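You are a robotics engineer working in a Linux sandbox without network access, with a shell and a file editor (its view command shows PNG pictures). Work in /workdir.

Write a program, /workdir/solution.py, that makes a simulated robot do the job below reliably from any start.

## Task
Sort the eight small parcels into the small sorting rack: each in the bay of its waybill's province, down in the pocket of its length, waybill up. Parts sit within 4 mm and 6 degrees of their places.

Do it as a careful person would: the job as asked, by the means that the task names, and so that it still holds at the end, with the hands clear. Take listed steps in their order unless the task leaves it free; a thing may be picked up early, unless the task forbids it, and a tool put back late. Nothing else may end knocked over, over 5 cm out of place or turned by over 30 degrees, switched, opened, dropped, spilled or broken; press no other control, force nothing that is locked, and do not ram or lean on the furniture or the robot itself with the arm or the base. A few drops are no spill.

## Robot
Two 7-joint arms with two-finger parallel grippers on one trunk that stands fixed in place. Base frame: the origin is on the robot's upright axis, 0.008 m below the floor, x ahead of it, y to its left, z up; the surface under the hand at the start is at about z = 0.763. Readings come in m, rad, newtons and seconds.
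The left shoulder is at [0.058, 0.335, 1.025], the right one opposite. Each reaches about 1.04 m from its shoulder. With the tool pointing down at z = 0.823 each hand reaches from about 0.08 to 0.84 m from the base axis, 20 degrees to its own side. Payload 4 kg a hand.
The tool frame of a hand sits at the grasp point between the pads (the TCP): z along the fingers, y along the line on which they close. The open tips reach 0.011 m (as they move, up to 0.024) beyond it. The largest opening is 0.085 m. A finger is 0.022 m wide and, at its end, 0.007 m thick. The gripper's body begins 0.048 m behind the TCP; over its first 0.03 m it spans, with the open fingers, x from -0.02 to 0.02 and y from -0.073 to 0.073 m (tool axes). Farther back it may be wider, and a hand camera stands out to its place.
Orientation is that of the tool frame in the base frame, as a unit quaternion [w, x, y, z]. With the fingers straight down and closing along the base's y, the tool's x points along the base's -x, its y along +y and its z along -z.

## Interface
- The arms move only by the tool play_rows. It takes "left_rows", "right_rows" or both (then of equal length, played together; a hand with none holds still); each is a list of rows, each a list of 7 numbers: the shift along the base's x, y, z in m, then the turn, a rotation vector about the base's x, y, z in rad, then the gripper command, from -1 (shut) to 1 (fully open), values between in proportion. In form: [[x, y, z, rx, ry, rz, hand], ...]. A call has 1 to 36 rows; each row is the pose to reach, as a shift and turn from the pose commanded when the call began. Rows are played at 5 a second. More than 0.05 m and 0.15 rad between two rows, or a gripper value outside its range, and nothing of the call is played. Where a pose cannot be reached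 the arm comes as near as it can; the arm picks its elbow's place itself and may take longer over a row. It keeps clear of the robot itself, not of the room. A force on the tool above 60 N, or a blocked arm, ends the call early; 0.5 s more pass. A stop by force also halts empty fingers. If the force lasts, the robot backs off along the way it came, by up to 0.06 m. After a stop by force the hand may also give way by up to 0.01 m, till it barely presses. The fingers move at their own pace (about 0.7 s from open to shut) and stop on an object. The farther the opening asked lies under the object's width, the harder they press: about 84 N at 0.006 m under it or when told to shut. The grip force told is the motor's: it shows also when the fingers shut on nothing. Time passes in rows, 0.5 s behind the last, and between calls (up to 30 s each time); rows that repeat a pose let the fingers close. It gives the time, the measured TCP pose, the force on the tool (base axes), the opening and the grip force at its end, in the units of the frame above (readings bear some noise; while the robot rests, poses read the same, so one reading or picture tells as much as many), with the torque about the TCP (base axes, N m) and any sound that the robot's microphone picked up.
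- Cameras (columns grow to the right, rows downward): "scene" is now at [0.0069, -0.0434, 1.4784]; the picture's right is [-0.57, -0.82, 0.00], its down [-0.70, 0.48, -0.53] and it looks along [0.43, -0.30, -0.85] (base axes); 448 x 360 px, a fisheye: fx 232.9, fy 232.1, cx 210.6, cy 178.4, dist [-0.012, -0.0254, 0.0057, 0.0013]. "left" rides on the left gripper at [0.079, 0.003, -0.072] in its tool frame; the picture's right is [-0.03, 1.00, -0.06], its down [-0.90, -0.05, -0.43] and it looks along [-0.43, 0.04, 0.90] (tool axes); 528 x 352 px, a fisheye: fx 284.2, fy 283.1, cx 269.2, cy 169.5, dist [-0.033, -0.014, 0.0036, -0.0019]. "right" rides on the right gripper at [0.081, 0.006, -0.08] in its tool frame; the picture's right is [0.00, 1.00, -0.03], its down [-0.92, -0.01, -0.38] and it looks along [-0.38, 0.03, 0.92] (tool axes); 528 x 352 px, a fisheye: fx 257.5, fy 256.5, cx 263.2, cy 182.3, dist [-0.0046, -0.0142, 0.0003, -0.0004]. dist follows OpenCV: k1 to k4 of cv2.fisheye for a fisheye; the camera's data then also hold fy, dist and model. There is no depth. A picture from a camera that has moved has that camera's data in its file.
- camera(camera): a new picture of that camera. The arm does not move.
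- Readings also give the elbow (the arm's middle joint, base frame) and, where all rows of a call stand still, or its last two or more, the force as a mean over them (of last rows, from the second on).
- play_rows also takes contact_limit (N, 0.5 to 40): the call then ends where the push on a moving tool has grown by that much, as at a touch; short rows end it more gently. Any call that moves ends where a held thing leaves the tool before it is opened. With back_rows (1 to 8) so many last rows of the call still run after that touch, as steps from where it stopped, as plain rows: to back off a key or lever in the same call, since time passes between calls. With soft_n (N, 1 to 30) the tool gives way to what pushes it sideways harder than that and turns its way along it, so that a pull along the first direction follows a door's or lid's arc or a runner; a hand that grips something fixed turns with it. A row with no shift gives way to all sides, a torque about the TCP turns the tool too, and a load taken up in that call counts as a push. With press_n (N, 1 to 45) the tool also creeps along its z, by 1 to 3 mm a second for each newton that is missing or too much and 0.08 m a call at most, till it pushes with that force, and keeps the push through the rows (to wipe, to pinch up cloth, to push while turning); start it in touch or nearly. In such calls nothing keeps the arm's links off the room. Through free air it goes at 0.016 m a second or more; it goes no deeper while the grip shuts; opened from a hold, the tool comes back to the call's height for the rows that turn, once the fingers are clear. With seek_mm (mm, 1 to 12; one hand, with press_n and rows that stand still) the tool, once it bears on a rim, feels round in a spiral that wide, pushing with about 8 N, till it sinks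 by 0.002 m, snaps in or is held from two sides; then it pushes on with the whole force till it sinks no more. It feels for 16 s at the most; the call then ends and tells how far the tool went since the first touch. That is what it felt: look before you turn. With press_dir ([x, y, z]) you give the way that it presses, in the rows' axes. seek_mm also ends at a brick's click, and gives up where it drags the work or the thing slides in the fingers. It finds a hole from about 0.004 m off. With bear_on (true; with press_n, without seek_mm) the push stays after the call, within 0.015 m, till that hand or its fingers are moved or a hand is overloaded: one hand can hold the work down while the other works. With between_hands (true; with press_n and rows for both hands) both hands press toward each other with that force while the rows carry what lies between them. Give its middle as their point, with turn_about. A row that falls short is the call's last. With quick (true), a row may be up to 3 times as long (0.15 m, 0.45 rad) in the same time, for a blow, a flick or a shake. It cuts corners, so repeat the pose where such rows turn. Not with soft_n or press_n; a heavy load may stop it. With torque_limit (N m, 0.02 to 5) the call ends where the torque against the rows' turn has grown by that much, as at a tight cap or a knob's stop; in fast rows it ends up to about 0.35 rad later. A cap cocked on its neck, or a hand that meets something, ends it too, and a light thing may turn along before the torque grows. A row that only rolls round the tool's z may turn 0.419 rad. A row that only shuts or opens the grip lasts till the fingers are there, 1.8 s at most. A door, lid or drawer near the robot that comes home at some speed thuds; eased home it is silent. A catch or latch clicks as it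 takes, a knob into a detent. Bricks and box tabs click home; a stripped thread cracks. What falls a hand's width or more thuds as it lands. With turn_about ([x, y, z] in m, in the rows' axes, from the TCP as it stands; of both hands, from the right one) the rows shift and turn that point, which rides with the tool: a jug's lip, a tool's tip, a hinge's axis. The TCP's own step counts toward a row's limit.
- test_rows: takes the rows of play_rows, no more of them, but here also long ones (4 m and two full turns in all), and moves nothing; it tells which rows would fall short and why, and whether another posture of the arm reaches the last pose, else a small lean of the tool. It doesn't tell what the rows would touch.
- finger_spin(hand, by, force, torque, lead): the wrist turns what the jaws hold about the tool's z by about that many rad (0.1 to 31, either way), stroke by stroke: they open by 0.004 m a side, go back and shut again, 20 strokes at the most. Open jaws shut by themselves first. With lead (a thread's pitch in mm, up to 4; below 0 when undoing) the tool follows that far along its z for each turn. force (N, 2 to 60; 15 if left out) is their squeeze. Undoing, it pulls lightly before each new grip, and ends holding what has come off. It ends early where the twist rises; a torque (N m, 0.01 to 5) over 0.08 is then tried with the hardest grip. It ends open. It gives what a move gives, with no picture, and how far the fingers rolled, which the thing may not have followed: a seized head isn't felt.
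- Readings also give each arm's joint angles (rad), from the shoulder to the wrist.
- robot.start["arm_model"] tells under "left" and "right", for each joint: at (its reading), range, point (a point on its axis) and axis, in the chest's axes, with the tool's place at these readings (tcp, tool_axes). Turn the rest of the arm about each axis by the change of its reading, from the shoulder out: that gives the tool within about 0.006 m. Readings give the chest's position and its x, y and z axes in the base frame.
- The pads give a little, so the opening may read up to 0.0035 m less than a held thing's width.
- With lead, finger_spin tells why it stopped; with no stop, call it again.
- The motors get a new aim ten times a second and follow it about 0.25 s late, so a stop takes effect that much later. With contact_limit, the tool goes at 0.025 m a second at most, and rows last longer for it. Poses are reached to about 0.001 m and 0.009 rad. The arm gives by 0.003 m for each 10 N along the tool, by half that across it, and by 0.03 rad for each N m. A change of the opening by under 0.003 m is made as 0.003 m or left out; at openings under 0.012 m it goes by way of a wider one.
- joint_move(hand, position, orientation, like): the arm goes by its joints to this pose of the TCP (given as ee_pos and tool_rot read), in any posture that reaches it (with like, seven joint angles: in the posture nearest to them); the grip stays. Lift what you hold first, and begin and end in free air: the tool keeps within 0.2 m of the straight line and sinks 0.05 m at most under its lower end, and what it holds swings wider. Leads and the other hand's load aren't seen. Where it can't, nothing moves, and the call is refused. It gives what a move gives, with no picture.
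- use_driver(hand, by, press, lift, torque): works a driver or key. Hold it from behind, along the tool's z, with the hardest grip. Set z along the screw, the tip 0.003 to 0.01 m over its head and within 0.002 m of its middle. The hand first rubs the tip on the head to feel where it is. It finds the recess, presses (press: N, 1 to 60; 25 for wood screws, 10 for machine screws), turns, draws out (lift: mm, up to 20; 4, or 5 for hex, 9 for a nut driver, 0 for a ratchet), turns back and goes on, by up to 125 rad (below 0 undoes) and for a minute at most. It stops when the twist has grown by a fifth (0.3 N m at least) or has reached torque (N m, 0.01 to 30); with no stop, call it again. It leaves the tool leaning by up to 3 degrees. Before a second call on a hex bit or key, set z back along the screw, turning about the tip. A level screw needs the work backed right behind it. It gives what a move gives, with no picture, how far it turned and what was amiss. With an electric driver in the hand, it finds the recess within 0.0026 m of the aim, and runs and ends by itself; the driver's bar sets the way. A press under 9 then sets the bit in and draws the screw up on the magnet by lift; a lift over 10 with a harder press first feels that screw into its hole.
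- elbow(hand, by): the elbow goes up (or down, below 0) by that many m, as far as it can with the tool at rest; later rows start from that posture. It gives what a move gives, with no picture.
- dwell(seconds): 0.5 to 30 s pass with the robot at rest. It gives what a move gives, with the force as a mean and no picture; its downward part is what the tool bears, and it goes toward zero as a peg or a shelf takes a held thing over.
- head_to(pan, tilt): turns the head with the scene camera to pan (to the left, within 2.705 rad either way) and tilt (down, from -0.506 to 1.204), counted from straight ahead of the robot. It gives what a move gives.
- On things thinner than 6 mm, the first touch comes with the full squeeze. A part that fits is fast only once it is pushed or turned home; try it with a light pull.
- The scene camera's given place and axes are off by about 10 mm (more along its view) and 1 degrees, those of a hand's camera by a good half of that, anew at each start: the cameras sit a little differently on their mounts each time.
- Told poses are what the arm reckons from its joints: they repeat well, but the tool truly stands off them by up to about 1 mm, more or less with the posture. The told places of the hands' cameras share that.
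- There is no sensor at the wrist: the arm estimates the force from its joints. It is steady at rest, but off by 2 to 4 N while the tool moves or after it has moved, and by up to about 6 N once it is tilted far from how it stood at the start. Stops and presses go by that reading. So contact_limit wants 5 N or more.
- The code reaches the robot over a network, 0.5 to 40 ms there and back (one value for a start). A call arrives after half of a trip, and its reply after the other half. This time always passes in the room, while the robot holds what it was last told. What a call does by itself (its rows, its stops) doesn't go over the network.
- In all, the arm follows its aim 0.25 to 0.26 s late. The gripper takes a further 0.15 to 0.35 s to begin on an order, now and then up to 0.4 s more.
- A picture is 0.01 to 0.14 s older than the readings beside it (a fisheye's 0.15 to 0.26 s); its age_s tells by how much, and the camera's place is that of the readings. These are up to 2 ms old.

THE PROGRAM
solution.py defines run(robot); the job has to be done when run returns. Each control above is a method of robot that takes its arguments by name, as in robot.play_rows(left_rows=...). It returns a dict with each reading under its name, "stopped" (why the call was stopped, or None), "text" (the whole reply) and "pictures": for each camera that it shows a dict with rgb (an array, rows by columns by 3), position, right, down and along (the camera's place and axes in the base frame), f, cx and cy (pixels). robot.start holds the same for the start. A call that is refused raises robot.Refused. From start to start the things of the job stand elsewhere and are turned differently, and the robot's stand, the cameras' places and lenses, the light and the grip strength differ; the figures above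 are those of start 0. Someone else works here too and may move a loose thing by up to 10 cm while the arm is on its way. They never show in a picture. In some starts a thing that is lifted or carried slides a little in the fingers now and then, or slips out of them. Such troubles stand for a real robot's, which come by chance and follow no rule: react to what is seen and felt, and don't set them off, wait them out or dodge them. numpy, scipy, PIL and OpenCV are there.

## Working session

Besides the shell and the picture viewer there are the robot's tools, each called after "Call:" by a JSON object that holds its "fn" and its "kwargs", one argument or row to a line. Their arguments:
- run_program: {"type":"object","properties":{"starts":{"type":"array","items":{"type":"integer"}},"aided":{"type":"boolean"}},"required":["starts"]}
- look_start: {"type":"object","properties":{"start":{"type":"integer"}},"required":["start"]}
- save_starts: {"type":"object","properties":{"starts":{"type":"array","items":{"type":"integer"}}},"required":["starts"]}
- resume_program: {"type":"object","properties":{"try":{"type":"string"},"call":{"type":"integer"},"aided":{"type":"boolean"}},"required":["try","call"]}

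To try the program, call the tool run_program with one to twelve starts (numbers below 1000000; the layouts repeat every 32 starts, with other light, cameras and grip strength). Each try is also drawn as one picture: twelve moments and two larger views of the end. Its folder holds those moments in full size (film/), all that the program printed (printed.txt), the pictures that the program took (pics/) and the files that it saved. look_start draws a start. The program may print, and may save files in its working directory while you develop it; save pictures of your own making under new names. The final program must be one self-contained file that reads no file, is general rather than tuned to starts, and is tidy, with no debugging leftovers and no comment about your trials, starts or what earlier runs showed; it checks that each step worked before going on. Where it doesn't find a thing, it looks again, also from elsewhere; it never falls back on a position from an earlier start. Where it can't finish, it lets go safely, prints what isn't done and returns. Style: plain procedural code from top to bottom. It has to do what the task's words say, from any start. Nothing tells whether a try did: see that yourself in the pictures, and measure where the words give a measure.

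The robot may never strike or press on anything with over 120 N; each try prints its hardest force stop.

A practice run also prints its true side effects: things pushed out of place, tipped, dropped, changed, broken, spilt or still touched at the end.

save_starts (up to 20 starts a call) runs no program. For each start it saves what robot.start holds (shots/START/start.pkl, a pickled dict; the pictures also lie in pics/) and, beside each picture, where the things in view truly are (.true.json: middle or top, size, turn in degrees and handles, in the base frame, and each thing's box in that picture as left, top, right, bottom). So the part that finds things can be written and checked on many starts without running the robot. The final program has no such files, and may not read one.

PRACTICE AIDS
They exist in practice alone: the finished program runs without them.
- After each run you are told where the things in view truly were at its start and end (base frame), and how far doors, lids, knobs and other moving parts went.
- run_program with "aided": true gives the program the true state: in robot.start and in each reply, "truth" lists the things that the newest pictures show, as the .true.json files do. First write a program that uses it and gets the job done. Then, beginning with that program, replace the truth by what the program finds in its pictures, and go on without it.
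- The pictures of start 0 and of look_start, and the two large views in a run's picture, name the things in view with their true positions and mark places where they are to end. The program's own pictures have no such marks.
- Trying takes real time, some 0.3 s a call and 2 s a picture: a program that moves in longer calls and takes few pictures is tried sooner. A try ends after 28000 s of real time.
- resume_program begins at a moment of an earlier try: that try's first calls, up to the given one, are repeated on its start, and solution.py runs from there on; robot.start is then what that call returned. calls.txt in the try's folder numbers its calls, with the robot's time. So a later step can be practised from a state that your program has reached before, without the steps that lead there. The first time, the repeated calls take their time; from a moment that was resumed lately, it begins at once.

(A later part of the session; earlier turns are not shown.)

```bash
cd /workdir && cat src/b_see.py
```

```text
# ---------------------------------------------------------------- pictures

def blur(image, sigma):
    return cv2.GaussianBlur(image, (0, 0), sigma)


def sample(image, pixels):
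    pixels = pixels.astype(np.float32)
    return cv2.remap(image, pixels[..., 0], pixels[..., 1], cv2.INTER_LINEAR)


def told_camera(picture):
    axes = np.column_stack([picture["right"], picture["down"], picture["along"]])
    return frame(picture["position"], Rotation.from_matrix(axes).as_rotvec())


def camera_pose(job, view):
    error = job["mount_error"][view["hand"]]
    return view["told"] @ frame(error[:3], error[3:])


def to_pixels(view, points):
    """The fisheye's picture of points that are given in the camera's own frame."""
    lens = view["lens"]
    radius = np.maximum(norm(points[..., :2]), 1e-9)
    angle = np.minimum(np.arctan2(radius, points[..., 2]), 1.3)
    bent = angle * np.polyval([*lens["dist"][::-1], 1], angle ** 2)
    return points[..., :2] * (bent / radius)[..., None] * [lens["f"], lens["fy"]] + [lens["cx"], lens["cy"]]


def project(job, view, points):
    return to_pixels(view, local(camera_pose(job, view), points))


def level_plane(job, view, height):
    """A level frame at this height, in the middle of the picture."""
    camera = camera_pose(job, view)
    return frame(camera[:3, 3] + camera[:3, 2] * (height - camera[2, 3]) / min(camera[2, 2], -0.2))


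def masked(job, view, mask, bodies):
    """The mask without what the given bodies (sets of points) cover in the picture."""
    mask = mask.copy()
    for points in bodies:
        outline = cv2.convexHull(project(job, view, points).astype(np.int32))
        cv2.fillConvexPoly(mask, outline, 0)
        cv2.polylines(mask, [outline], True, 0, 6)
    return mask


def clear_of_parcels(job, view):
    return masked(job, view, view["clear"], [parcel_points(job, *parcel) for parcel in job["parcels"].items()])


def make_view(job, hand, picture, tool, opening):
    """Prepare a picture. The ratio of blue to red (tint) tells the materials apart in light and in shade."""
    rgb = np.asarray(picture["rgb"], np.float32)
    smooth = blur(rgb, 0.6)
    view = {"hand": hand, "lens": picture, "told": told_camera(picture), "tool": tool, "rgb": smooth,
            "grey": rgb.mean(2), "tint": np.log((smooth[..., 2] + 4) / (smooth[..., 0] + 4))}
    lit = np.zeros(rgb.shape[:2], np.float32)
    bright = cv2.findNonZero((blur(view["grey"], 1) > 12).astype(np.uint8))
    if bright is not None:
        cv2.fillConvexPoly(lit, cv2.convexHull(bright), 1)
    fingers = [apply(tool, box_points(low, high, (3, 2, 3))) for low, high in hand_parts(opening)]
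    view["clear"] = masked(job, view, cv2.erode(lit, np.ones((9, 9))), fingers)
    return view


# ---------------------------------------------------------------- the rack

def first_hits(origin, rays):
    """The distance and the material of what each ray meets first on the rack."""
    inverse = 1 / np.where(abs(rays) < 1e-9, 1e-9, rays)[:, None]
    a, b = (RACK_LOWS - origin) * inverse, (RACK_HIGHS - origin) * inverse
    enter, leave = np.minimum(a, b).max(2), np.maximum(a, b).min(2)
    enter[(enter >= leave) | (enter <= 0)] = 9.0
    part, distance = enter.argmin(1), enter.min(1)
    material = np.where(distance < 9.0, RACK_MATERIALS[part], TABLE)
    flank = origin[2] + distance * rays[:, 2] < RACK_HIGHS[part, 2] - 1e-5
    return distance, np.where((material == PLATE) & flank, OTHER, material)


def visible_edges(job, view):
    """The edge points of walls and name plates that should show, with normals toward the wall or the plate."""
    origin = local(job["rack"], camera_pose(job, view)[:3, 3]) / job["scale"]
    rays = unit(EDGE_POINTS - origin)
    across = unit(np.cross(rays, EDGE_DIRECTIONS))
    (near_a, a), (near_b, b), (_, wide_a), (_, wide_b) = [
        first_hits(origin, rays + angle * across) for angle in (2e-4, -2e-4, 0.008, -0.008)]
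    wall = (np.maximum(a, b) == BLUE) & (np.minimum(a, b) == BODY)
    keep = (wall | (np.maximum(a, b) == PLATE)) & (a != b) & (a == wide_a) & (b == wide_b)
    keep &= abs(np.minimum(near_a, near_b) - norm(EDGE_POINTS - origin)) < 0.002
    pixels, ahead, inside = [project(job, view, apply(job["rack"], job["scale"] * (EDGE_POINTS + 1e-4 * step)))
                             for step in (0, EDGE_DIRECTIONS, across * np.sign(a - b)[:, None])]
    normals = unit(ahead - pixels)[:, ::-1] * [1, -1]
    normals *= np.sign(((inside - pixels) * normals).sum(1))[:, None]
    keep &= sample(clear_of_parcels(job, view), pixels[None])[0] > 0.99
    return EDGE_POINTS[keep], pixels[keep], normals[keep], wall[keep]


def edge_strength(view, pixels, normals, wall):
    """The step across each edge at the given pixels (edges x places x 2); about 1 for a clear edge."""
    across, along = normals[:, None], normals[:, None, ::-1] * [1.5, -1.5]
    steps = [sum(sample(image, pixels + slide * along + 0.6 * across)
                 - sample(image, pixels + slide * along - 0.6 * across) for slide in (-1, 0, 1))
             for image in (view["tint"], view["grey"])]
    return np.where(wall[:, None], steps[0] / 0.3, steps[1] / 30)


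def match_edges(job, view, radius, slide=0):
    """Find the rack's edges within radius pixels, after sliding them as a whole by up to slide pixels."""
    points, pixels, normals, wall = visible_edges(job, view)
    if len(points) < 10:
        return {"view": view, "points": points[:0], "pixels": pixels[:0], "normals": normals[:0], "expected": 0}
    if slide:
        shifts = grid(slide + 1, slide + 1, 2)[..., :2].reshape(-1, 2)
        strength = edge_strength(view, pixels[::2, None] + shifts, normals[::2], wall[::2])
        pixels = pixels + shifts[np.clip(strength, -1, 1).sum(0).argmax()]
    steps = np.arange(-radius - 0.5, radius + 0.6, 0.5)
    strength = edge_strength(view, pixels[:, None] + steps[:, None] * normals[:, None], normals, wall)
    best = strength[:, 1:-1].argmax(1) + 1
    before, peak, after = [strength[np.arange(len(best)), best + step] for step in (-1, 0, 1)]
    found = (peak >= before) & (peak >= after) & (peak > 0.45)
    distance = steps[best] + 0.25 * (before - after) / np.minimum(before - 2 * peak + after, -1e-6)
    return {"view": view, "points": points[found], "pixels": (pixels + distance[:, None] * normals)[found],
            "normals": normals[found], "expected": len(points)}


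def edge_errors(job, matches):
    return np.concatenate([
        ((project(job, match["view"], apply(job["rack"], job["scale"] * match["points"])) - match["pixels"])
         * match["normals"]).sum(1) for match in matches])


def adjusted(job, change):
    """The job with its rack (x, y, z, heading, scale) and both cameras' mounts (6 numbers each) changed."""
    errors = {hand: job["mount_error"][hand] + part for hand, part in zip(HANDS, change[5:].reshape(2, 6))}
    return dict(job, rack=moved(job["rack"], change[:3], UP * change[3]), scale=job["scale"] + change[4],
                mount_error=errors)


def fit_rack(job, views, rack_doubt, mount_doubt=(1e-6, 1e-6), radii=(5, 3, 2), slide=0):
    """Fit rack and mounts to the views, each as far as it is in doubt; only the last view may need to slide.

    Gives the fitted job, the share of the last view's edges that agree with it, and how many those are.
    """
    doubt = np.r_[rack_doubt, np.tile(np.repeat(mount_doubt, 3), 2)]
    state = np.zeros(len(doubt))
    for stage, radius in enumerate(radii):
        fitted = adjusted(job, state * doubt)
        matches = [match_edges(fitted, view, min(radius, 3)) for view in views[:-1]]
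        matches.append(match_edges(fitted, views[-1], radius, 0 if stage else slide))
        errors = edge_errors(fitted, matches)
        slopes = np.column_stack([(edge_errors(adjusted(fitted, nudge), matches) - errors) / 1e-5
                                  for nudge in 1e-5 * np.eye(len(doubt))])
        arm_slopes = np.split((slopes[:, 5:11] + slopes[:, 11:]) * np.repeat(ARM_DOUBT, 3),
                              np.cumsum([len(match["points"]) for match in matches[:-1]], dtype=int))
        slopes = np.hstack([slopes * doubt, block_diag(*arm_slopes) * (len(views) > 1)])
        step, prior = np.zeros(slopes.shape[1]), np.pad(state, (0, 6 * len(views)))
        for _ in range(8):
            weights = 0.5 / (1 + ((errors + slopes @ step) * 3 / radius) ** 2)
            step = -np.linalg.solve(slopes.T * weights @ slopes + np.eye(len(step)),
                                    slopes.T @ (weights * errors) + prior)
        state += step[:len(state)]
    fitted = adjusted(job, state * doubt)
    agreeing = int((abs(edge_errors(fitted, matches[-1:])) < 1.5).sum())
    return fitted, agreeing / max(matches[-1]["expected"], 1), agreeing


def guess_rack(job, view):
    """Search the table for the pattern of the blue pocket walls; gives the likeliest poses with their scales."""
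    pitch, size, patch = 0.003, 300, 125
    walls = np.minimum(cv2.morphologyEx(blur(view["tint"], 0.8), cv2.MORPH_TOPHAT, np.ones((13, 13))), 0.35)
    walls *= view["clear"] * (view["tint"] > -0.3)
    middle = level_plane(job, view, job["rack"][2, 3])[:3, 3]
    guesses = []
    for angle in np.radians(np.arange(-60, 61, 3)):
        plane = apply(frame(middle, UP * angle), grid(size, size, pitch))
        levels = [blur(sample(walls, project(job, view, plane + UP * (floor + RIM / 2))), 1) for _, floor in ROWS]
        for scale in np.arange(0.88, 1.13, 0.03):
            score = 0
            for row, level in enumerate(levels):
                pattern = np.zeros((patch, patch), np.float32)
                for bay, length in itertools.product((2 * row, 2 * row + 1), PARCEL_LENGTH):
                    half = np.array([PARCEL_LENGTH[length], PARCEL_WIDTH]) / 2 + POCKET_PLAY + WALL / 2
                    corners = patch // 2 - (pocket_middle(bay, length)[:2] + [half, -half]) * scale / pitch
                    cv2.rectangle(pattern, *np.rint(corners[:, ::-1]).astype(int).tolist(), 1)
                score = score + cv2.matchTemplate(level, blur(pattern, 1) - blur(pattern, 4), cv2.TM_CCORR)
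            _, peak, _, (column, line) = cv2.minMaxLoc(score)
            guesses.append((peak, frame(plane[line + patch // 2, column + patch // 2], UP * angle), scale))
    return [guess[1:] for guess in sorted(guesses, key=lambda guess: -guess[0])[:4]]


def read_plates(job, views):
    """Read the characters on the name plates; gives each province's bay, or None if they are not clear."""
    scores = np.zeros((len(PROVINCES), len(BAYS)))
    for view, (bay, (front, middle, floor)) in itertools.product(views, enumerate(BAYS)):
        plate = grid(26, 150, 0.001) + [front + np.mean(PLATE_SPAN), middle, floor + PLATE_TOP]
        image = sample(view["grey"], project(job, view, apply(job["rack"], job["scale"] * plate)))
        for index, province in enumerate(PROVINCES):
            match = cv2.matchTemplate(blur(image, 0.6), blur(WAYBILLS[province], 0.6)[23:43], cv2.TM_CCOEFF_NORMED)
            scores[index, bay] = max(scores[index, bay], match.max() * (image.min() > 0))
    provinces, bays = linear_sum_assignment(-scores)
    return dict(zip(PROVINCES, bays)) if scores[provinces, bays].min() > 0.55 else None


# ---------------------------------------------------------------- the waybills

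WAYBILL_GRID = grid(70, 42, 0.001)


def print_contrast(image, seen, sigma):
    """The print without the shading across it, scaled to length one over the pixels that are seen."""
    weight = seen.astype(np.float32)
    fine, coarse = [(blur(image * weight, s) + 1e-6) / (blur(weight, s) + 1e-6) for s in (sigma, 3 + 2 * sigma)]
    contrast = fine / coarse - np.mean((fine / coarse)[seen])
    return contrast / (norm(contrast[seen]) + 1e-9)


def align_waybill(job, view, pose, province, lean=1e-5, squeeze=1e-5, sigmas=(2.0, 1.2, 0.7)):
    """Refine a waybill's pose on its print, as far as it may lean and be squeezed; gives pose, match and stretch."""
    camera = camera_pose(job, view)[:3, 3]
    grey = blur(view["grey"], 0.0004 * view["lens"]["f"] / max(norm(camera - pose[:3, 3]), 0.05))
    stiffness = (0.005 / np.array([0.01, 0.01, 0.01, lean, lean, 0.2, squeeze])) ** 2
    total, match = np.zeros(7), 0.0
    for sigma in sigmas:
        for _ in range(8):
            points = job["scale"] * WAYBILL_GRID * [1, 1 + total[6], 1]
            pixels, rays = project(job, view, apply(pose, points)), points - local(pose, camera)
            seen = np.pad(sample(view["clear"], pixels)[1:-1, 1:-1] > 0.99, 1)
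            if seen[22:58].mean() < 0.4 or rays[0, 0, 2] > -0.02:
                return pose, 0.0, 0.0
            wanted, shown = [print_contrast(image, seen, sigma) for image in (WAYBILLS[province], sample(grey, pixels))]
            match = float(shown[seen] @ wanted[seen])
            slope = np.dstack(np.gradient(wanted, -0.001 * job["scale"]))
            slope = np.dstack([slope, -(slope * rays[..., :2]).sum(2) / rays[..., 2]])
            inner = cv2.erode(seen.astype(np.uint8), None) > 0
            slopes = np.dstack([slope, np.cross(points, slope), slope[..., 1] * points[..., 1]])[inner]
            step = np.linalg.solve(slopes.T @ slopes + np.diag(stiffness),
                                   slopes.T @ (wanted - shown / max(match, 0.5))[inner] - stiffness * total)
            total += step
            pose = pose @ frame(step[:3], step[3:6])
            if norm(slopes @ step) < 0.01 * sigma:
                break
    return pose, match, total[6]


def paper_and_ink(rgb):
    """From a picture at 1 mm a pixel: where it is white and where it has fine dark strokes, at 2 mm a pixel."""
    paper = cv2.morphologyEx(rgb, cv2.MORPH_CLOSE, cv2.getStructuringElement(cv2.MORPH_ELLIPSE, (13, 13)))
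    layers = np.sqrt(paper[..., 2]), ((paper - rgb) / np.sqrt(paper + 10))[..., 0]
    return [blur(cv2.resize(layer, None, fx=0.5, fy=0.5, interpolation=cv2.INTER_AREA), 0.8) for layer in layers]


def spot_waybills(job, view, plane, size=320):
    """Rough poses of what looks like a waybill in a square of this plane, size steps of 2 mm wide."""
    pixels = project(job, view, apply(plane, grid(2 * size, 2 * size, 0.001 * job["scale"])))
    layers = paper_and_ink(sample(view["rgb"], pixels))
    waybill = np.pad(100 * np.mean(list(WAYBILLS.values()), 0), 1, "edge")
    paper, ink = paper_and_ink(np.dstack([np.pad(waybill, 5, constant_values=card) for card in (80, 60, 30)]))
    places = grid(size, size, 0.002 * job["scale"])
    peaks = []
    for degrees in range(0, 360, 8):
        turn = cv2.getRotationMatrix2D(((size - 1) / 2,) * 2, -degrees, 1)
        white, strokes = [cv2.warpAffine(layer, turn, (size, size)) for layer in layers]
        score = (0.3 * cv2.matchTemplate(white, paper, cv2.TM_CCOEFF_NORMED)
                 + 0.7 * cv2.matchTemplate(strokes[2:-2, 2:-2], ink[2:-2, 2:-2], cv2.TM_CCOEFF_NORMED))
        for line, column in np.argwhere((score > 0.5) & (score == cv2.dilate(score, np.ones((15, 15))))):
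            window = np.s_[line:line + paper.shape[0], column:column + paper.shape[1]]
            if strokes[window].std() > 0.3:
                pose = plane @ frame(turn=UP * np.radians(degrees)) @ frame(places[window].mean((0, 1)))
                peaks.append((score[line, column], pose))
    spots = []
    for _, pose in sorted(peaks, key=lambda peak: -peak[0]):
        if all(norm(pose[:3, 3] - other[:3, 3]) > 0.02 for other in spots):
            spots.append(pose)
    return spots[:14]


def read_waybill(job, view, spot):
    """Try every province both ways round on a spot; gives province and pose, or None if none stands out."""
    trials = [align_waybill(job, view, spot @ frame(turn=UP * turn), province, 0.1, sigmas=(2.0,))
              for province in PROVINCES for turn in (0, np.pi)]
    pose, match, _ = max(trials, key=lambda trial: trial[1])
    if match < 0.6:
        return None
    trials = sorted([(*align_waybill(job, view, pose, province, 0.3, sigmas=(1.2, 0.8)), province)
                     for province in PROVINCES], key=lambda trial: -trial[1])
    pose, match, _, province = trials[0]
    if match < 0.72 or match - trials[1][1] < 0.06:
        return None
    level, level_match, _ = align_waybill(job, view, frame(pose[:3, 3], UP * heading(pose)), province, sigmas=(0.8,))
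    is_level = pose[2, 2] > 0.9992 or pose[2, 2] > 0.99 and level_match > match - 0.004
    return province, level if is_level else pose


def length_evidence(job, view, pose):
    """For each end, the share of the top that a long parcel would have there which does show as cardboard."""
    def patch(distance, rows):
        pixels = project(job, view, apply(pose, job["scale"] * (grid(rows, 40, 0.001) + [distance, 0, 0])))
        return np.log(sample(view["rgb"], pixels)[sample(view["clear"], pixels) > 0.99] + 4)

    paper = np.percentile(patch(0, 60), 75, axis=0)
    rims = np.vstack([patch(0.039, 2), patch(-0.039, 2)]) - paper
    if len(rims) < 20:
        return []
    card = np.median(rims[rims.mean(1) <= np.median(rims.mean(1))], axis=0)
    shares = []
    for end in (patch(0.0505, 8) - paper, patch(-0.0505, 8) - paper):
        if len(end) > 100:
            tint, light = end[:, 2] - end[:, 0], end.mean(1)
            brown = (tint < -0.25) & (tint > card[2] - card[0] - 0.4) & (light > min(card.mean(), -0.6) - 0.35)
            shares.append(np.mean(brown | (light > -0.1) & (tint < 0.04)))
    return shares


# ---------------------------------------------------------------- a parcel that has tumbled

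def cardboard_maps(job, views):
    """For each view, how much each pixel has the tint of the known parcels' cardboard, and where those aren't."""
    clear = [clear_of_parcels(job, view) for view in views]
    tints = np.concatenate([view["tint"][view["clear"] > free] for view, free in zip(views, clear)])
    card = np.median(np.r_[tints[tints < -0.35], -0.8])
    likeness = [np.float32(np.interp(view["tint"] / card, (0.2, 0.7, 1.15, 1.6), (0, 1, 1, 0))) for view in views]
    return [(view, cv2.morphologyEx(image, cv2.MORPH_OPEN, np.ones((3, 3))), free)
            for view, image, free in zip(views, likeness, clear)]


def outline_contrast(job, maps, size, middles, turns, sigma):
    """For boxes at many places, how much of the outline is an edge of cardboard, on average over the views."""
    sides = np.array([pair for pair in itertools.combinations([*np.eye(3), *-np.eye(3)], 2) if not np.dot(*pair)])
    edges = sides.sum(1)[:, None] + np.cross(sides[:, 0], sides[:, 1])[:, None] * np.linspace(-1, 1, 7)[:, None]
    points = middles[:, None] + edges.reshape(-1, 3) * size / 2 @ turns.inv().as_matrix()
    total = 0
    for view, image, free in maps:
        image = blur(image * free, sigma) / (blur(free, sigma) + 1e-3)
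        down, right = np.gradient(image) * free * 2.5 * np.hypot(sigma, 1)
        pixels = project(job, view, points).reshape(-1, 12, 7, 2)
        steps, places = np.diff(pixels, axis=2), (pixels[:, :, 1:] + pixels[:, :, :-1]) / 2
        slopes = sample(np.dstack([-down, right]), places.reshape(len(places), -1, 2)).reshape(steps.shape)
        camera = turns.inv().apply(camera_pose(job, view)[:3, 3] - middles) / size
        outline = 1.0 * (camera @ sides[:, 0].T > 0.5) - (camera @ sides[:, 1].T > 0.5)
        total += ((slopes * steps).sum((2, 3)) * outline).sum(1) / ((norm(steps).sum(2) * abs(outline)).sum(1) + 1)
    return total / len(maps)


def fit_carton(job, views, kind, around):
    """Search near a point for the outline of a parcel that lies anyhow; gives the pose of its middle, or None."""
    maps, size, chance = cardboard_maps(job, views), parcel_size(job, kind), np.random.default_rng(0)
    middles = around + chance.uniform((-0.16, -0.16, 0), (0.16, 0.16, 0), (12000, 3))
    middles[:, 2] = job["rack"][2, 3] + chance.triangular(0.02, 0.02, 0.14, len(middles))
    turns = Rotation.from_quat(chance.normal(size=(len(middles), 4)))
    best = np.argsort(-outline_contrast(job, maps, size, middles, turns, 9.0))[:40]
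    for spread in np.geomspace(1, 0.04, 30):
        parents = np.repeat(best, 30)
        nudges = chance.normal(0, spread, (len(parents), 6)) * np.tile(np.linspace(0, 1, 30), len(best))[:, None]
        middles = middles[parents] + 0.012 * nudges[:, :3]
        turns = turns[parents] * Rotation.from_rotvec(nudges[:, 3:] * [0.8, 0.4, 0.4])
        contrast = outline_contrast(job, maps, size, middles, turns, 1 + 7 * spread)
        best = contrast.reshape(-1, 30).argmax(1) + 30 * np.arange(len(best))
    best = contrast.argmax()
    return frame(middles[best], turns[best].as_rotvec()), contrast[best]


def locate_tumbled(job, views, kind, around):
    """The pose of a parcel that lies anyhow, or None. A waybill that doesn't show is put on the side seen least."""
    middle, contrast = fit_carton(job, views, kind, around)
    if contrast < 0.3:
        return None
    size, showing = parcel_size(job, kind), []
    for quarter in range(4):
        side = middle @ frame(turn=(quarter * np.pi / 2, 0, 0)) @ frame(UP * size[2 - quarter % 2] / 2)
        facing = [unit(local(side, camera_pose(job, view)[:3, 3]))[2] for view in views]
        for index in np.argsort(facing)[:-3:-1]:
            for spot in spot_waybills(job, views[index], side, 70) if facing[index] > 0.25 else []:
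                province, pose = read_waybill(job, views[index], spot) or (None, None)
                if province == kind[0]:
                    return pose
        showing.append(max(facing))
    return middle @ frame(turn=(np.argmin(showing) * np.pi / 2, 0, 0)) @ frame(UP * size / 2)
```

```bash
cd /workdir && cat src/c_move.py src/d_survey.py
```

```text
# ---------------------------------------------------------------- moving

def tool_pose(job, hand):
    w, x, y, z = job["readings"][hand + "_tool_rot"]
    return frame(job["readings"][hand + "_ee_pos"], Rotation.from_quat([x, y, z, w]).as_rotvec())


def hand_pose(position, yaw, tilt, roll=0.0):
    """Fingers down, the camera on the side given by yaw, and the fingers leaning toward that side by tilt."""
    return frame(position, Rotation.from_euler("ZYX", [yaw, -tilt, np.pi + roll]).as_rotvec())


def hand_numbers(pose):
    """The position, yaw, tilt and roll of a hand's pose."""
    return np.r_[pose[:3, 3], Rotation.from_matrix(pose[:3, :3] * [1, -1, -1]).as_euler("ZYX") * [1, -1, 1]]


def shoulder(hand):
    return SHOULDER * [1, HANDS[hand], 1]


def nearer_hand(point):
    return "left" if point[1] > 0 else "right"


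def overreach(hand, pose):
    return norm(apply(pose, [0, 0, -WRIST_LENGTH]) - shoulder(hand)) - ARM_REACH


def within_reach(hand, pose, pivot=None):
    """The pose, leant about the pivot (or else the TCP) as far as the arm needs it to reach there."""
    pivot = pose[:3, 3] if pivot is None else pivot
    lean = frame(pivot, 0.01 * unit(np.cross(shoulder(hand) - pivot, pose[:3, 2]))) @ frame(-pivot)
    for _ in range(70):
        if overreach(hand, pose) <= 0:
            break
        pose = lean @ pose
    return pose


def subdivided(poses, step):
    """Poses along the given ones, at most a step apart; the wrist never turns by way of its stop."""
    result = poses[:1]
    for start, end in zip(map(hand_numbers, poses), map(hand_numbers, poses[1:])):
        count = int(max(norm((end - start)[:3]), norm((end - start)[3:]) / 2.7) / step) + 1
        result += [hand_pose(numbers[:3], *numbers[3:]) for numbers in np.linspace(start, end, count + 1)[1:]]
    return result


def play(job, hand, steps, **options):
    """Play steps (shift and turn) with the hand's present opening; gives why the call stopped, or None."""
    command = float(np.clip(2 * job["opening"][hand] / FULL_OPENING - 1, -1, 1))
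    reply = job["robot"].play_rows(**{hand + "_rows": [[*np.ravel(step).tolist(), command] for step in steps]},
                                   **options)
    job["readings"].update(reply)
    return reply["stopped"]


def move(job, hand, poses, step=0.03, **options):
    """Move through the poses and come to rest; tells whether the hand got there without a stop."""
    poses = [within_reach(hand, pose) for pose in subdivided([tool_pose(job, hand), *poses], step)[1:]]
    poses = subdivided([tool_pose(job, hand), *poses], 0.04)[1:] + poses[-1:] * 2
    for first in range(0, len(poses), 26):
        start, part = tool_pose(job, hand), poses[first:first + 26]
        stopped = play(job, hand, [offset(start, pose) for pose in part], **options)
        if stopped or not near(tool_pose(job, hand), part[-1], 0.004, 0.035):
            return False
    return True


def set_opening(job, hand, opening):
    job["opening"][hand] = min(opening, FULL_OPENING)
    play(job, hand, np.zeros((3, 6)))


def travel(job, hand, pose):
    """Take the empty hand to a pose, over all that stands on the table."""
    start, height = tool_pose(job, hand), job["rack"][2, 3] + TRAVEL_HEIGHT
    return move(job, hand, [at_height(end, height) for end in (start, pose) if end[2, 3] < height] + [pose])


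def park(job, hand, beyond=0.0):
    """Take the hand to its own side, well beyond the rack and the given y."""
    side, tool = HANDS[hand], tool_pose(job, hand)
    outward = max(side * job["rack"][1, 3] + 0.42, min(side * beyond + 0.25, 0.62), 0.38)
    if side * tool[1, 3] < outward - 0.02 or not near(tool, hand_pose((0.42, tool[1, 3], 1.08), 0, 0.3), 0.03, 0.2):
        travel(job, hand, hand_pose((0.42, side * outward, 1.08), 0, 0.3))


def make_room(job, hand, pose):
    job["busy_hand"] = hand
    for other in set(HANDS) - {hand}:
        park(job, other, pose[1, 3])


def turn_cameras_outward(job):
    """Park both hands, each wrist turning toward the middle of its range."""
    for hand, side in HANDS.items():
        wrist = job["readings"][hand + "_joint angles"][6]
        play(job, hand, [np.r_[0, 0, 0, 0.1 * side * np.sign(wrist) * UP]])
        park(job, hand)


# ---------------------------------------------------------------- looking

def take_view(job, hand):
    picture = job["robot"].camera(camera=hand)["pictures"][hand]
    return make_view(job, hand, picture, tool_pose(job, hand), job["readings"][hand + "_grip_width"])


def look_at(job, hand, target, yaw, tilt, distance):
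    """Take a picture of a point from this distance, with the point a little above the picture's middle."""
    pose = hand_pose(target, yaw, tilt) @ frame(-apply(job["mount"][hand], distance * np.array([0, -0.12, 1])))
    pose = within_reach(hand, pose, target)
    make_room(job, hand, pose)
    travel(job, hand, at_height(pose, max(pose[2, 3], job["rack"][2, 3] + TRAVEL_HEIGHT - 0.02)))
    return take_view(job, hand)


def find_rack(job):
    """Look over the table, from one place after another, till the rack shows; gives the view that shows it."""
    for x, y in itertools.product((0.62, 0.5, 0.74), (-0.04, 0.04, -0.25, 0.25)):
        view = look_at(job, nearer_hand((x, y)), np.array([x, y, job["rack"][2, 3]]), 0, 0.4, 0.46)
        fits = [fit_rack(dict(job, rack=rack, scale=scale), [view], (0.02, 0.02, 0.01, 0.1, 0.05), radii=(5, 3, 2, 2))
                for rack, scale in guess_rack(job, view)]
        fitted, share, count = max(fits, key=lambda fit: fit[2])
        if share > 0.65 and count > 150:
            job.update(fitted)
            return view
    raise RuntimeError("the sorting rack wasn't found")


def survey_rack(job):
    """Measure the rack and both cameras' mounts from several sides, and read the bays' name plates."""
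    views = [find_rack(job)]
    for hand in sorted(HANDS, key=lambda hand: hand != views[0]["hand"]):
        side = HANDS[hand]
        for yaw, tilt, distance in ((0, 0.4, 0.42), (0, 0.7, 0.3), (0, 0.35, 0.22), (0.9, -0.05, 0.25),
                                    (-1.5, 0.6, 0.27), (-2.6, 0, 0.27), (-0.7, 0.3, 0.3), (0, 0.1, 0.3)):
            view = look_at(job, hand, apply(job["rack"], 0.04 * UP), side * yaw, tilt, distance)
            fitted, share, _ = fit_rack(job, views + [view], (0.01, 0.01, 0.01, 0.03, 0.03), (0.006, 0.01),
                                        radii=(7, 5, 3, 2), slide=30)
            if share > 0.6:
                job.update(fitted)
                views.append(view)
            if sum(view["hand"] == hand for view in views[1:]) == 6:
                break
        if sum(view["hand"] == hand for view in views) < 3:
            raise RuntimeError(f"the {hand} camera doesn't show the rack clearly")
    job["bays"] = read_plates(job, views)
    if not job["bays"]:
        raise RuntimeError("the bays' name plates can't be read")


def track_rack(job, view):
    """Follow the rack, and what is in it, in a picture from close by; tells whether it shows."""
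    fitted, share, count = fit_rack(job, [view], (0.001, 0.001, 0.0002, 0.002, 0))
    if share < 0.55:
        guesses = [job["rack"]] + [rack for rack, _ in guess_rack(job, view) if near(rack, job["rack"], 0.11, 0.6)]
        fitted, share, count = max([fit_rack(dict(job, rack=rack), [view], (0.02, 0.02, 0, 0.1, 0), radii=(7, 5, 3, 2),
                                             slide=30) for rack in guesses], key=lambda fit: fit[1] * fit[2])
        if share < 0.65 or count < 80:
            return False
    change = fitted["rack"] @ np.linalg.inv(job["rack"])
    job["parcels"].update({kind: change @ job["parcels"][kind] for kind in set(KINDS) - set(unsorted(job))})
    job["rack"] = fitted["rack"]
    return True


def identify(job, view, province, pose):
    """The kind of the parcel under a waybill, by the cardboard at its ends or else by what lay there before."""
    before = next((kind for kind, known in job["parcels"].items()
                   if kind[0] == province and near(pose, known, 0.02, 0.5)), None)
    if before and before not in unsorted(job):
        return before
    shares = length_evidence(job, view, pose)
    if shares and min(shares) < 0.3:
        return province, "short"
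    if len(shares) == 2 and min(shares) > 0.58:
        return province, "long"
    return before


def note_parcels(job, view, heights=()):
    """Note the parcels whose waybills show where they were last seen or at about these heights; gives their kinds."""
    seen = {}
    spots = [spot for height in heights for spot in spot_waybills(job, view, level_plane(job, view, height))]
    for spot in [*job["parcels"].values(), *spots]:
        reading = read_waybill(job, view, spot)
        kind = reading and identify(job, view, *reading)
        if not kind or any(near(reading[1], pose, 0.025, np.pi) for pose in seen.values()):
            continue
        pose, known = reading[1], job["parcels"].get(kind)
        seen[kind] = pose
        shift = offset(view["tool"], pose)[0]
        if known is None or not near(pose, known, 0.012, 0.15) or norm(shift * [1, 1, 0.3]) < 0.05:
            job["parcels"] = {other: place for other, place in job["parcels"].items()
                              if not near(place, pose, 0.025, np.pi)}
            job["parcels"][kind] = pose
    return list(seen)


def work_areas(job):
    """Points at the waybills' height on both sides of the rack, where the trays stand, and over the rack."""
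    return apply(job["rack"], job["scale"] * np.array([(0.02, 0.34, 0.046), (0.02, -0.34, 0.046), (0, 0, 0.08)]))


def search_around(job, point, kinds):
    """Look at a place from several sides till these parcels show, also tumbled; those that don't count as missing."""
    target, views = np.r_[point[:2], job["rack"][2, 3] + 0.05], []
    hand = nearer_hand(target)
    for yaw, tilt in SEARCH_VIEWS:
        if kinds:
            job["opening"][hand] = FULL_OPENING
            views.append(look_at(job, hand, target, yaw, tilt, 0.29))
            seen = note_parcels(job, views[-1], target[2] + np.array([0, 0.035, 0.07]))
            kinds = [kind for kind in kinds if kind not in seen]
    job["parcels"] = {kind: pose for kind, pose in job["parcels"].items() if kind not in kinds}
    for kind in kinds:
        pose = locate_tumbled(job, views, kind, target)
        if pose is not None:
            job["parcels"][kind] = pose


def check_rack(job):
    """Look the rack over, and look for the sorted parcels that don't show in their pockets."""
    target = work_areas(job)[2]
    view = look_at(job, job["busy_hand"], target, 0, 0.4, 0.33)
    track_rack(job, view)
    seen = note_parcels(job, view)
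    for kind in KINDS:
        if kind not in seen + unsorted(job):
            search_around(job, job["parcels"][kind][:3, 3], [kind])
```

```bash
cd /workdir && cat src/e_plan.py
```

```text
# ---------------------------------------------------------------- planning

def is_seated(job, kind, pose):
    error = np.linalg.inv(seat_pose(job, kind)) @ pose
    return (abs(error[:3, 3]) < [0.0045, 0.0045, 0.005]).all() and abs(error[0, 0]) > 0.996 and error[2, 2] > 0.997


def unsorted(job):
    return [kind for kind in KINDS if kind not in job["parcels"] or not is_seated(job, kind, job["parcels"][kind])]


def obstacles(job, but=None):
    """Boxes for the table and the rack's two steps, all up to their rims, and for the parcels that lie anywhere."""
    boxes = [(job["rack"], np.array([-2, -2, -1]), np.array([2, 2, job["scale"] * RIM]))]
    for front, floor in ROWS:
        corners = [front, -RACK_HALF_WIDTH, -1], [front + ROW_DEPTH, RACK_HALF_WIDTH, floor + RIM]
        boxes.append((job["rack"], *job["scale"] * np.array(corners)))
    return boxes + [parcel_box(job, kind, pose) for kind, pose in job["parcels"].items() if kind != but]


@functools.cache
def hand_points(opening):
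    return np.vstack([box_points(low, high, (3, 2, 3)) for low, high in hand_parts(opening) + WRIST_PARTS])


def clearance(boxes, points):
    return min([box_distance(box, points).min() for box in boxes], default=1.0)


def grips(job, kind, turns, tilts):
    """Ways to grip a parcel from the faces that the turns bring up: tool pose in its frame, span and merit."""
    size = parcel_size(job, kind)
    for turn in turns:
        length, span, height = np.round(abs(size @ turn[:3, :3]), 5)
        if span > 0.07 or abs((job["parcels"][kind] @ turn)[2, 1]) > 0.72:
            continue
        face = frame(-UP * size / 2) @ turn @ frame(UP * height / 2)
        deepest = min(height - job["scale"] * POCKET_DEPTH - 0.004, 0.027)
        for tilt, along, depth in itertools.product(tilts, (0, -0.22, 0.22, -0.36, 0.36),
                                                    {deepest, min(deepest, 0.017), 0.01}):
            lowest = tip_reach(span) * np.cos(tilt) + 0.011 * abs(np.sin(tilt))
            grip = face @ hand_pose((along * length, 0, lowest - depth), 0, tilt)
            if clearance([parcel_box(job, kind, frame())], apply(grip, hand_points(FULL_OPENING))) > 0.004:
                yield grip, span, np.log(depth / 0.027) - 1.5 * (tilt - 0.35) ** 2 - 10 * along ** 2


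def strain(job, hand, pose, stretch):
    """How awkward a pose is for an arm; infinite if it lies over stretch out of reach or past the wrist's stops."""
    outward = unit((pose[:3, 3] - shoulder(hand)) * [1, 1, 0])
    camera_side, fingers, beyond = unit(pose[:3, 0] * [1, 1, 0]), pose[:3, 2], overreach(hand, pose)
    if beyond > stretch or fingers @ outward < -0.42 or fingers[2] > -0.3 or camera_side[0] < -0.8:
        return np.inf
    wrist = local(job["rack"], pose[:3, 3] - WRIST_LENGTH * fingers)
    off_table = (max(abs(wrist[1]) - 0.45, 0) + max(wrist[0] - 0.15, 0)) * (1 + fingers[2])
    crossing = max(-HANDS[hand] * pose[1, 3] - 0.1, 0)
    return (25 * max(beyond, 0) + 40 * off_table + 4 * crossing + 2 * max(fingers[2] + 0.7, 0)
            + 0.2 * (1 - camera_side @ outward) ** 2)


def plan_transfer(job, kind, choices, goals, stretch):
    """The best way to bring a parcel with one of these grips to one of the goals (pose, merit), or None."""
    boxes, best = obstacles(job, kind), {"score": -np.inf}
    for (grip, span, merit), hand in itertools.product(choices, HANDS):
        pick = job["parcels"][kind] @ grip
        merit -= strain(job, hand, pick, stretch)
        if merit <= best["score"]:
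            continue
        leant = within_reach(hand, pick)
        rooms = {gap: clearance(boxes, apply(leant, hand_points(span + 2 * gap))) for gap in (0.003, 0.0045, 0.008)}
        ease, gap = max((400 * min(room - 0.0035, 0) + 60 * (gap - 0.008), gap) for gap, room in rooms.items())
        if rooms[gap] < 0:
            continue
        merit += ease - sum(near(pick, tried, 0.012, 0.15) for tried in job["tries"][kind])
        for (goal, worth), way_round in itertools.product(goals, BOTH_WAYS_ROUND):
            place = goal @ way_round @ grip
            score = merit + worth - strain(job, hand, place, -0.004)
            if score <= best["score"]:
                continue
            room = min(clearance(boxes, apply(place, hand_points(span + 2 * RELEASE_GAP))),
                       clearance(boxes[3:], parcel_points(job, kind, goal)))
            score += 400 * min(room - 0.0035, 0)
            if room > 0 and score > best["score"]:
                best = {"score": score, "kind": kind, "hand": hand, "grip": grip, "span": span, "gap": gap,
                        "goal": goal @ way_round, "way_round": way_round}
    return best if "grip" in best else None


def plan_delivery(job, kind):
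    """Plan to grip a parcel across its width, with its waybill in the camera's view, and take it to its pocket."""
    choices = grips(job, kind, BOTH_WAYS_ROUND, (0.35, 0.2, 0.5, 0.62, 0, 0.75, 0.88))
    plan = plan_transfer(job, kind, choices, [(seat_pose(job, kind), 0)], 0.002)
    return plan and dict(plan, to_pocket=True)


def resting_poses(job, kind):
    """Poses in which a parcel could lie or stand on a tray, amid the places where the parcels lay at first."""
    floor = job["rack"][2, 3] + job["scale"] * TRAY_FLOOR
    for side in HANDS.values():
        places = [place for place in job["tray_places"] if side * local(job["rack"], place)[1] > 0]
        for place, yaw, pitch in itertools.product(places, np.arange(6) * np.pi / 3 + 0.5, (0, np.pi / 2)):
            pose = frame(turn=UP * yaw) @ frame(turn=(0, pitch, 0))
            body = parcel_points(job, kind, pose)
            middle = 0.4 * place + 0.6 * np.mean(places, axis=0)
            if pitch or yaw < 1:
                yield moved(pose, np.r_[(middle - body.mean(0))[:2], floor - body[:, 2].min()])


def plan_detour(job, kind):
    """Plan to lay a parcel on a tray, or to stand it on its end there, so that it can be delivered next."""
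    goals = []
    for pose in resting_poses(job, kind):
        if clearance(obstacles(job, kind)[1:], parcel_points(job, kind, pose)) > 0.012:
            delivery = plan_delivery(dict(job, parcels={**job["parcels"], kind: pose}), kind)
            goals += [(pose, delivery["score"])] if delivery else []
    plan = plan_transfer(job, kind, grips(job, kind, BOX_TURNS, (0.78, 0.38, 0, -0.38, -0.58, -0.78)), goals, 0.06)
    return plan and dict(plan, to_pocket=False)


def plan_next(job):
    """Plan for a parcel that has tumbled, else for the one that is easiest to deliver, else for any that can move."""
    kinds = [kind for kind in unsorted(job) if kind in job["parcels"] and len(job["tries"][kind]) < MAX_TRIES]
    for group in [kind for kind in kinds if job["parcels"][kind][2, 2] < 0.9], kinds:
        plans = [plan for kind in group if (plan := plan_delivery(job, kind))]
        plans = plans or [plan for kind in group if (plan := plan_detour(job, kind))]
        if plans:
            return max(plans, key=lambda plan: plan["score"] + 0.5 * (plan["hand"] == job["busy_hand"]))
    return None


def carrying_path(job, hand, load, goal):
    """Poses that take the hand with its load (points in the tool frame) to above the goal, just clear of everything."""
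    start, boxes = tool_pose(job, hand), obstacles(job)
    behind = max(local(job["rack"], start[:3, 3])[0] - 0.09, 0)
    poses = subdivided([start, moved(start, -behind * job["rack"][:3, 0]), goal], 0.02)
    body = np.vstack([load, hand_points(job["opening"][hand])])
    heights = []
    for pose in poses:
        points = apply(within_reach(hand, pose), body)
        rise = job["rack"][2, 3] + 0.055 * job["scale"] - points[:, 2].min()
        for box in boxes[1:]:
            corners = apply(box[0], box_points(*box[1:]))
            outline = cv2.convexHull(np.float32(corners[:, :2]))
            over = [cv2.pointPolygonTest(outline, point[:2], True) > -0.025 for point in points]
            rise = max(rise, corners[:, 2].max() - points[over, 2].min(initial=9.0))
        heights.append(pose[2, 3] + rise + 0.02)
    heights = np.minimum(np.maximum.accumulate(heights), np.maximum.accumulate(heights[::-1])[::-1])
    return [at_height(pose, height) for pose, height in zip(poses, heights)]
```

```bash
cd /workdir && cat src/f_work.py
```

```text
# ---------------------------------------------------------------- handling a parcel

def is_holding(job, hand):
    readings = job["readings"]
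    return readings[hand + "_grip_force"] > 0.7 and readings[hand + "_grip_width"] > 0.025


def raised(tool, rise):
    """The tool drawn up along the plane of its pads."""
    return moved(tool, rise * unit(UP - tool[2, 1] * tool[:3, 1]))


def reach_for(job, plan):
    """Bring the open fingers around the parcel, looking on the way; gives the last view, or None if it has moved."""
    hand, kind = plan["hand"], plan["kind"]
    make_room(job, hand, job["parcels"][kind])
    job["opening"][hand] = plan["span"] + 2 * plan["gap"]
    for rise in (0.07, 0.038, 0):
        expected = job["parcels"][kind]
        pick = expected @ plan["grip"]
        if rise > 0.05:
            arrived = travel(job, hand, raised(pick, rise))
        else:
            arrived = move(job, hand, [raised(pick, 0.038), raised(pick, rise)], contact_limit=7)
        view = take_view(job, hand)
        seen = kind in note_parcels(job, view, [expected[2, 3]])
        if not seen and (plan["to_pocket"] or not arrived):
            search_around(job, expected[:3, 3], [kind])
            return None
        if not arrived or not near(job["parcels"][kind], expected, 0.012, 0.12) or kind not in unsorted(job):
            return None
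    return view


def close_on(job, hand, opening):
    """Close the fingers to an opening, coming from a clearly wider one; gives their force."""
    if job["opening"][hand] < opening + 0.003:
        set_opening(job, hand, opening + 0.005)
    set_opening(job, hand, opening)
    return job["readings"][hand + "_grip_force"]


def grip_lightly(job, plan, view, pose):
    """Feel for a light grip in small steps. How far it narrows the first waybill tells whether the cartons are soft."""
    hand, kind = plan["hand"], plan["kind"]
    _, width, height = parcel_size(job, kind)
    openings = (width - 0.0006, width - LIGHT_SQUEEZE) if pose[2, 2] > 0.999 else (width + 0.0015, height - 0.007)
    touches, views = 0, [view]
    for opening in np.arange(*openings, -0.00025):
        force = close_on(job, hand, opening)
        touches += touches > 0 or force > TOUCH_FORCE
        if touches and job["firm"] is None:
            views.append(take_view(job, hand))
        if force > (SURE_GRIP if touches < 3 else LIGHT_GRIP + 0.5 * min(job["slips"], 2) if touches < 5 else 1.7):
            break
    if job["firm"] is None and touches:
        _, matches, widths = zip(*[align_waybill(job, seen, pose, kind[0], squeeze=0.1) for seen in views])
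        if min(matches) > 0.8:
            job["firm"] = width * (widths[0] - min(widths)) < max(0.0004, 0.000125 * force)


def grip_parcel(job, plan, view, pose):
    """Grip soft cartons lightly and stiff ones firmly; tells whether the fingers hold the parcel."""
    hand, width = plan["hand"], plan["span"]
    if not (job["firm"] and plan["to_pocket"]):
        grip_lightly(job, plan, view, pose)
    if not plan["to_pocket"]:
        width = job["readings"][hand + "_grip_width"]
    if job["firm"]:
        close_on(job, hand, width - FIRM_SQUEEZE)
        job["firm"] = not is_holding(job, hand) or job["readings"][hand + "_grip_width"] > width - FIRM_SQUEEZE / 2
    return is_holding(job, hand)


def measure_held(job, view, kind, held, bias):
    """Find the waybill between the fingers, also if it has slid; gives its pose in the tool frame, or None."""
    for pitch, down, along in itertools.product((0, 0.25, -0.25), (0, 0.01), (0, 0.006, -0.006, 0.012, -0.012)):
        guess = view["tool"] @ held @ frame((along, 0, -down), (0, pitch, 0))
        pose, match, _ = align_waybill(job, view, guess, kind[0], 0.3, 0.03)
        if match > 0.8:
            return np.linalg.inv(view["tool"]) @ pose @ bias
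    return None


def carry(job, plan, goal):
    """Take the held parcel to above a pose; tells whether it got there."""
    load = parcel_points(job, plan["kind"], plan["held"])
    path = carrying_path(job, plan["hand"], load, goal @ np.linalg.inv(plan["held"]))
    return move(job, plan["hand"], path) and is_holding(job, plan["hand"])


def lower_into_pocket(job, plan, bias):
    """Line the held parcel up over its pocket and lower it in; tells whether it is seen to sit on the floor."""
    hand, kind = plan["hand"], plan["kind"]
    correction, lowered = np.zeros(3), False
    for _ in range(16):
        view = take_view(job, hand)
        tool = view["tool"]
        held = measure_held(job, view, kind, plan["held"], bias) if is_holding(job, hand) else None
        if held is None or abs(held[1, 1]) < 0.99:
            return False
        plan["held"] = held
        track_rack(job, dict(view, clear=masked(job, view, view["clear"], [parcel_points(job, kind, tool @ held)])))
        if is_seated(job, kind, tool @ held):
            return True
        if lowered:
            # Caught on a rim, the parcel tips toward the side on which there is room.
            correction = 0.5 * correction + 0.0017 * unit((tool @ held)[:3, 2] * [1, 1, 0])
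        goal = moved(seat_pose(job, kind) @ plan["way_round"] @ np.linalg.inv(held), correction)
        over_rim = moved(goal, UP * (job["scale"] * POCKET_DEPTH + 0.006))
        lowered = not lowered and near(tool, over_rim, 0.003, 0.04)
        if lowered:
            move(job, hand, [over_rim, moved(goal, -0.001 * UP)], contact_limit=6)
            continue
        height = max(tool[2, 3], over_rim[2, 3] + 0.008)
        move(job, hand, [at_height(tool, height), at_height(over_rim, height)], step=0.015)
        if not move(job, hand, [over_rim], contact_limit=9):
            return False
    return False


def set_down(job, plan, goal):
    """Carry the held parcel to a pose outside the pockets and lower it till it touches."""
    if carry(job, plan, goal):
        move(job, plan["hand"], [moved(goal, -0.002 * UP) @ np.linalg.inv(plan["held"])], contact_limit=6)


def let_go(job, hand):
    """Open the fingers a little and draw them out upward."""
    set_opening(job, hand, job["readings"][hand + "_grip_width"] + 2 * RELEASE_GAP)
    move(job, hand, [raised(tool_pose(job, hand), 0.05)], step=0.015)


def transfer(job, plan):
    """Carry out a plan, put the parcel back if it won't go into its pocket, and see where it is afterward."""
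    hand, kind = plan["hand"], plan["kind"]
    job["tries"][kind].append(job["parcels"][kind] @ plan["grip"])
    view = reach_for(job, plan)
    if not view:
        return
    pose = job["parcels"].pop(kind)
    height = (pose[2, 3] - job["rack"][2, 3]) / job["scale"] - TRAY_FLOOR
    if pose[2, 2] > 0.999 and abs(height - np.mean(PARCEL_HEIGHTS[kind[1]])) < 0.008:
        job["heights"].setdefault(kind, height)
    # The lean that the camera sees in the waybill while it lies at rest is taken out of what it sees in the fingers.
    bias = np.linalg.inv(align_waybill(job, view, pose, kind[0], 0.3, 0.03)[0]) @ pose
    plan["held"] = np.linalg.inv(view["tool"]) @ pose
    if grip_parcel(job, plan, view, pose):
        if not plan["to_pocket"]:
            set_down(job, plan, plan["goal"])
        elif not (carry(job, plan, plan["goal"]) and lower_into_pocket(job, plan, bias)) and is_holding(job, hand):
            set_down(job, plan, pose)
        job["slips"] += not is_holding(job, hand)
    expected = job["parcels"][kind] = tool_pose(job, hand) @ plan["held"]
    let_go(job, hand)
    if kind not in note_parcels(job, take_view(job, hand)):
        search_around(job, expected[:3, 3], [kind])
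    if kind not in job["parcels"]:
        search_around(job, pose[:3, 3], [kind])


# ---------------------------------------------------------------- the job

def sort_parcels(job):
    """Sort what can be sorted, then look the rack over and search for the rest, a few times over."""
    for target in work_areas(job)[:2]:
        note_parcels(job, look_at(job, nearer_hand(target), target, 0, 0.4, 0.33), [target[2]])
    job["tray_places"] = [pose[:3, 3] for pose in job["parcels"].values()]
    for _ in range(3):
        while plan := plan_next(job):
            transfer(job, plan)
        check_rack(job)
        if not unsorted(job):
            return
        job["parcels"] = {kind: pose for kind, pose in job["parcels"].items() if is_seated(job, kind, pose)}
        for target in work_areas(job):
            search_around(job, target, [kind for kind in KINDS if kind not in job["parcels"]])


def clear_hands(job):
    """Lower and let go what a hand may still hold, and take both hands out of the way."""
    for hand in HANDS:
        if is_holding(job, hand):
            move(job, hand, [at_height(tool_pose(job, hand), job["rack"][2, 3] + 0.035)], contact_limit=6)
            let_go(job, hand)
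        park(job, hand)


def run(robot):
    job = {"robot": robot, "readings": dict(robot.start), "opening": dict.fromkeys(HANDS, FULL_OPENING),
           "rack": frame((0.6, 0, 0.755)), "scale": 1.0, "mount_error": {hand: np.zeros(6) for hand in HANDS},
           "parcels": {}, "heights": {}, "tries": {kind: [] for kind in KINDS},
           "busy_hand": None, "firm": None, "slips": 0}
    job["mount"] = {hand: np.linalg.inv(tool_pose(job, hand)) @ told_camera(robot.start["pictures"][hand])
                    for hand in HANDS}
    for steps in (turn_cameras_outward, survey_rack, sort_parcels), (clear_hands,):
        try:
            for step in steps:
                step(job)
        except (RuntimeError, robot.Refused) as trouble:
            print("Stopped:", trouble)
    left = [f"{length} parcel for {province}" for province, length in unsorted(job)]
    print("Not sorted: " + ", ".join(left) if left else "All eight parcels are in their pockets.")
```

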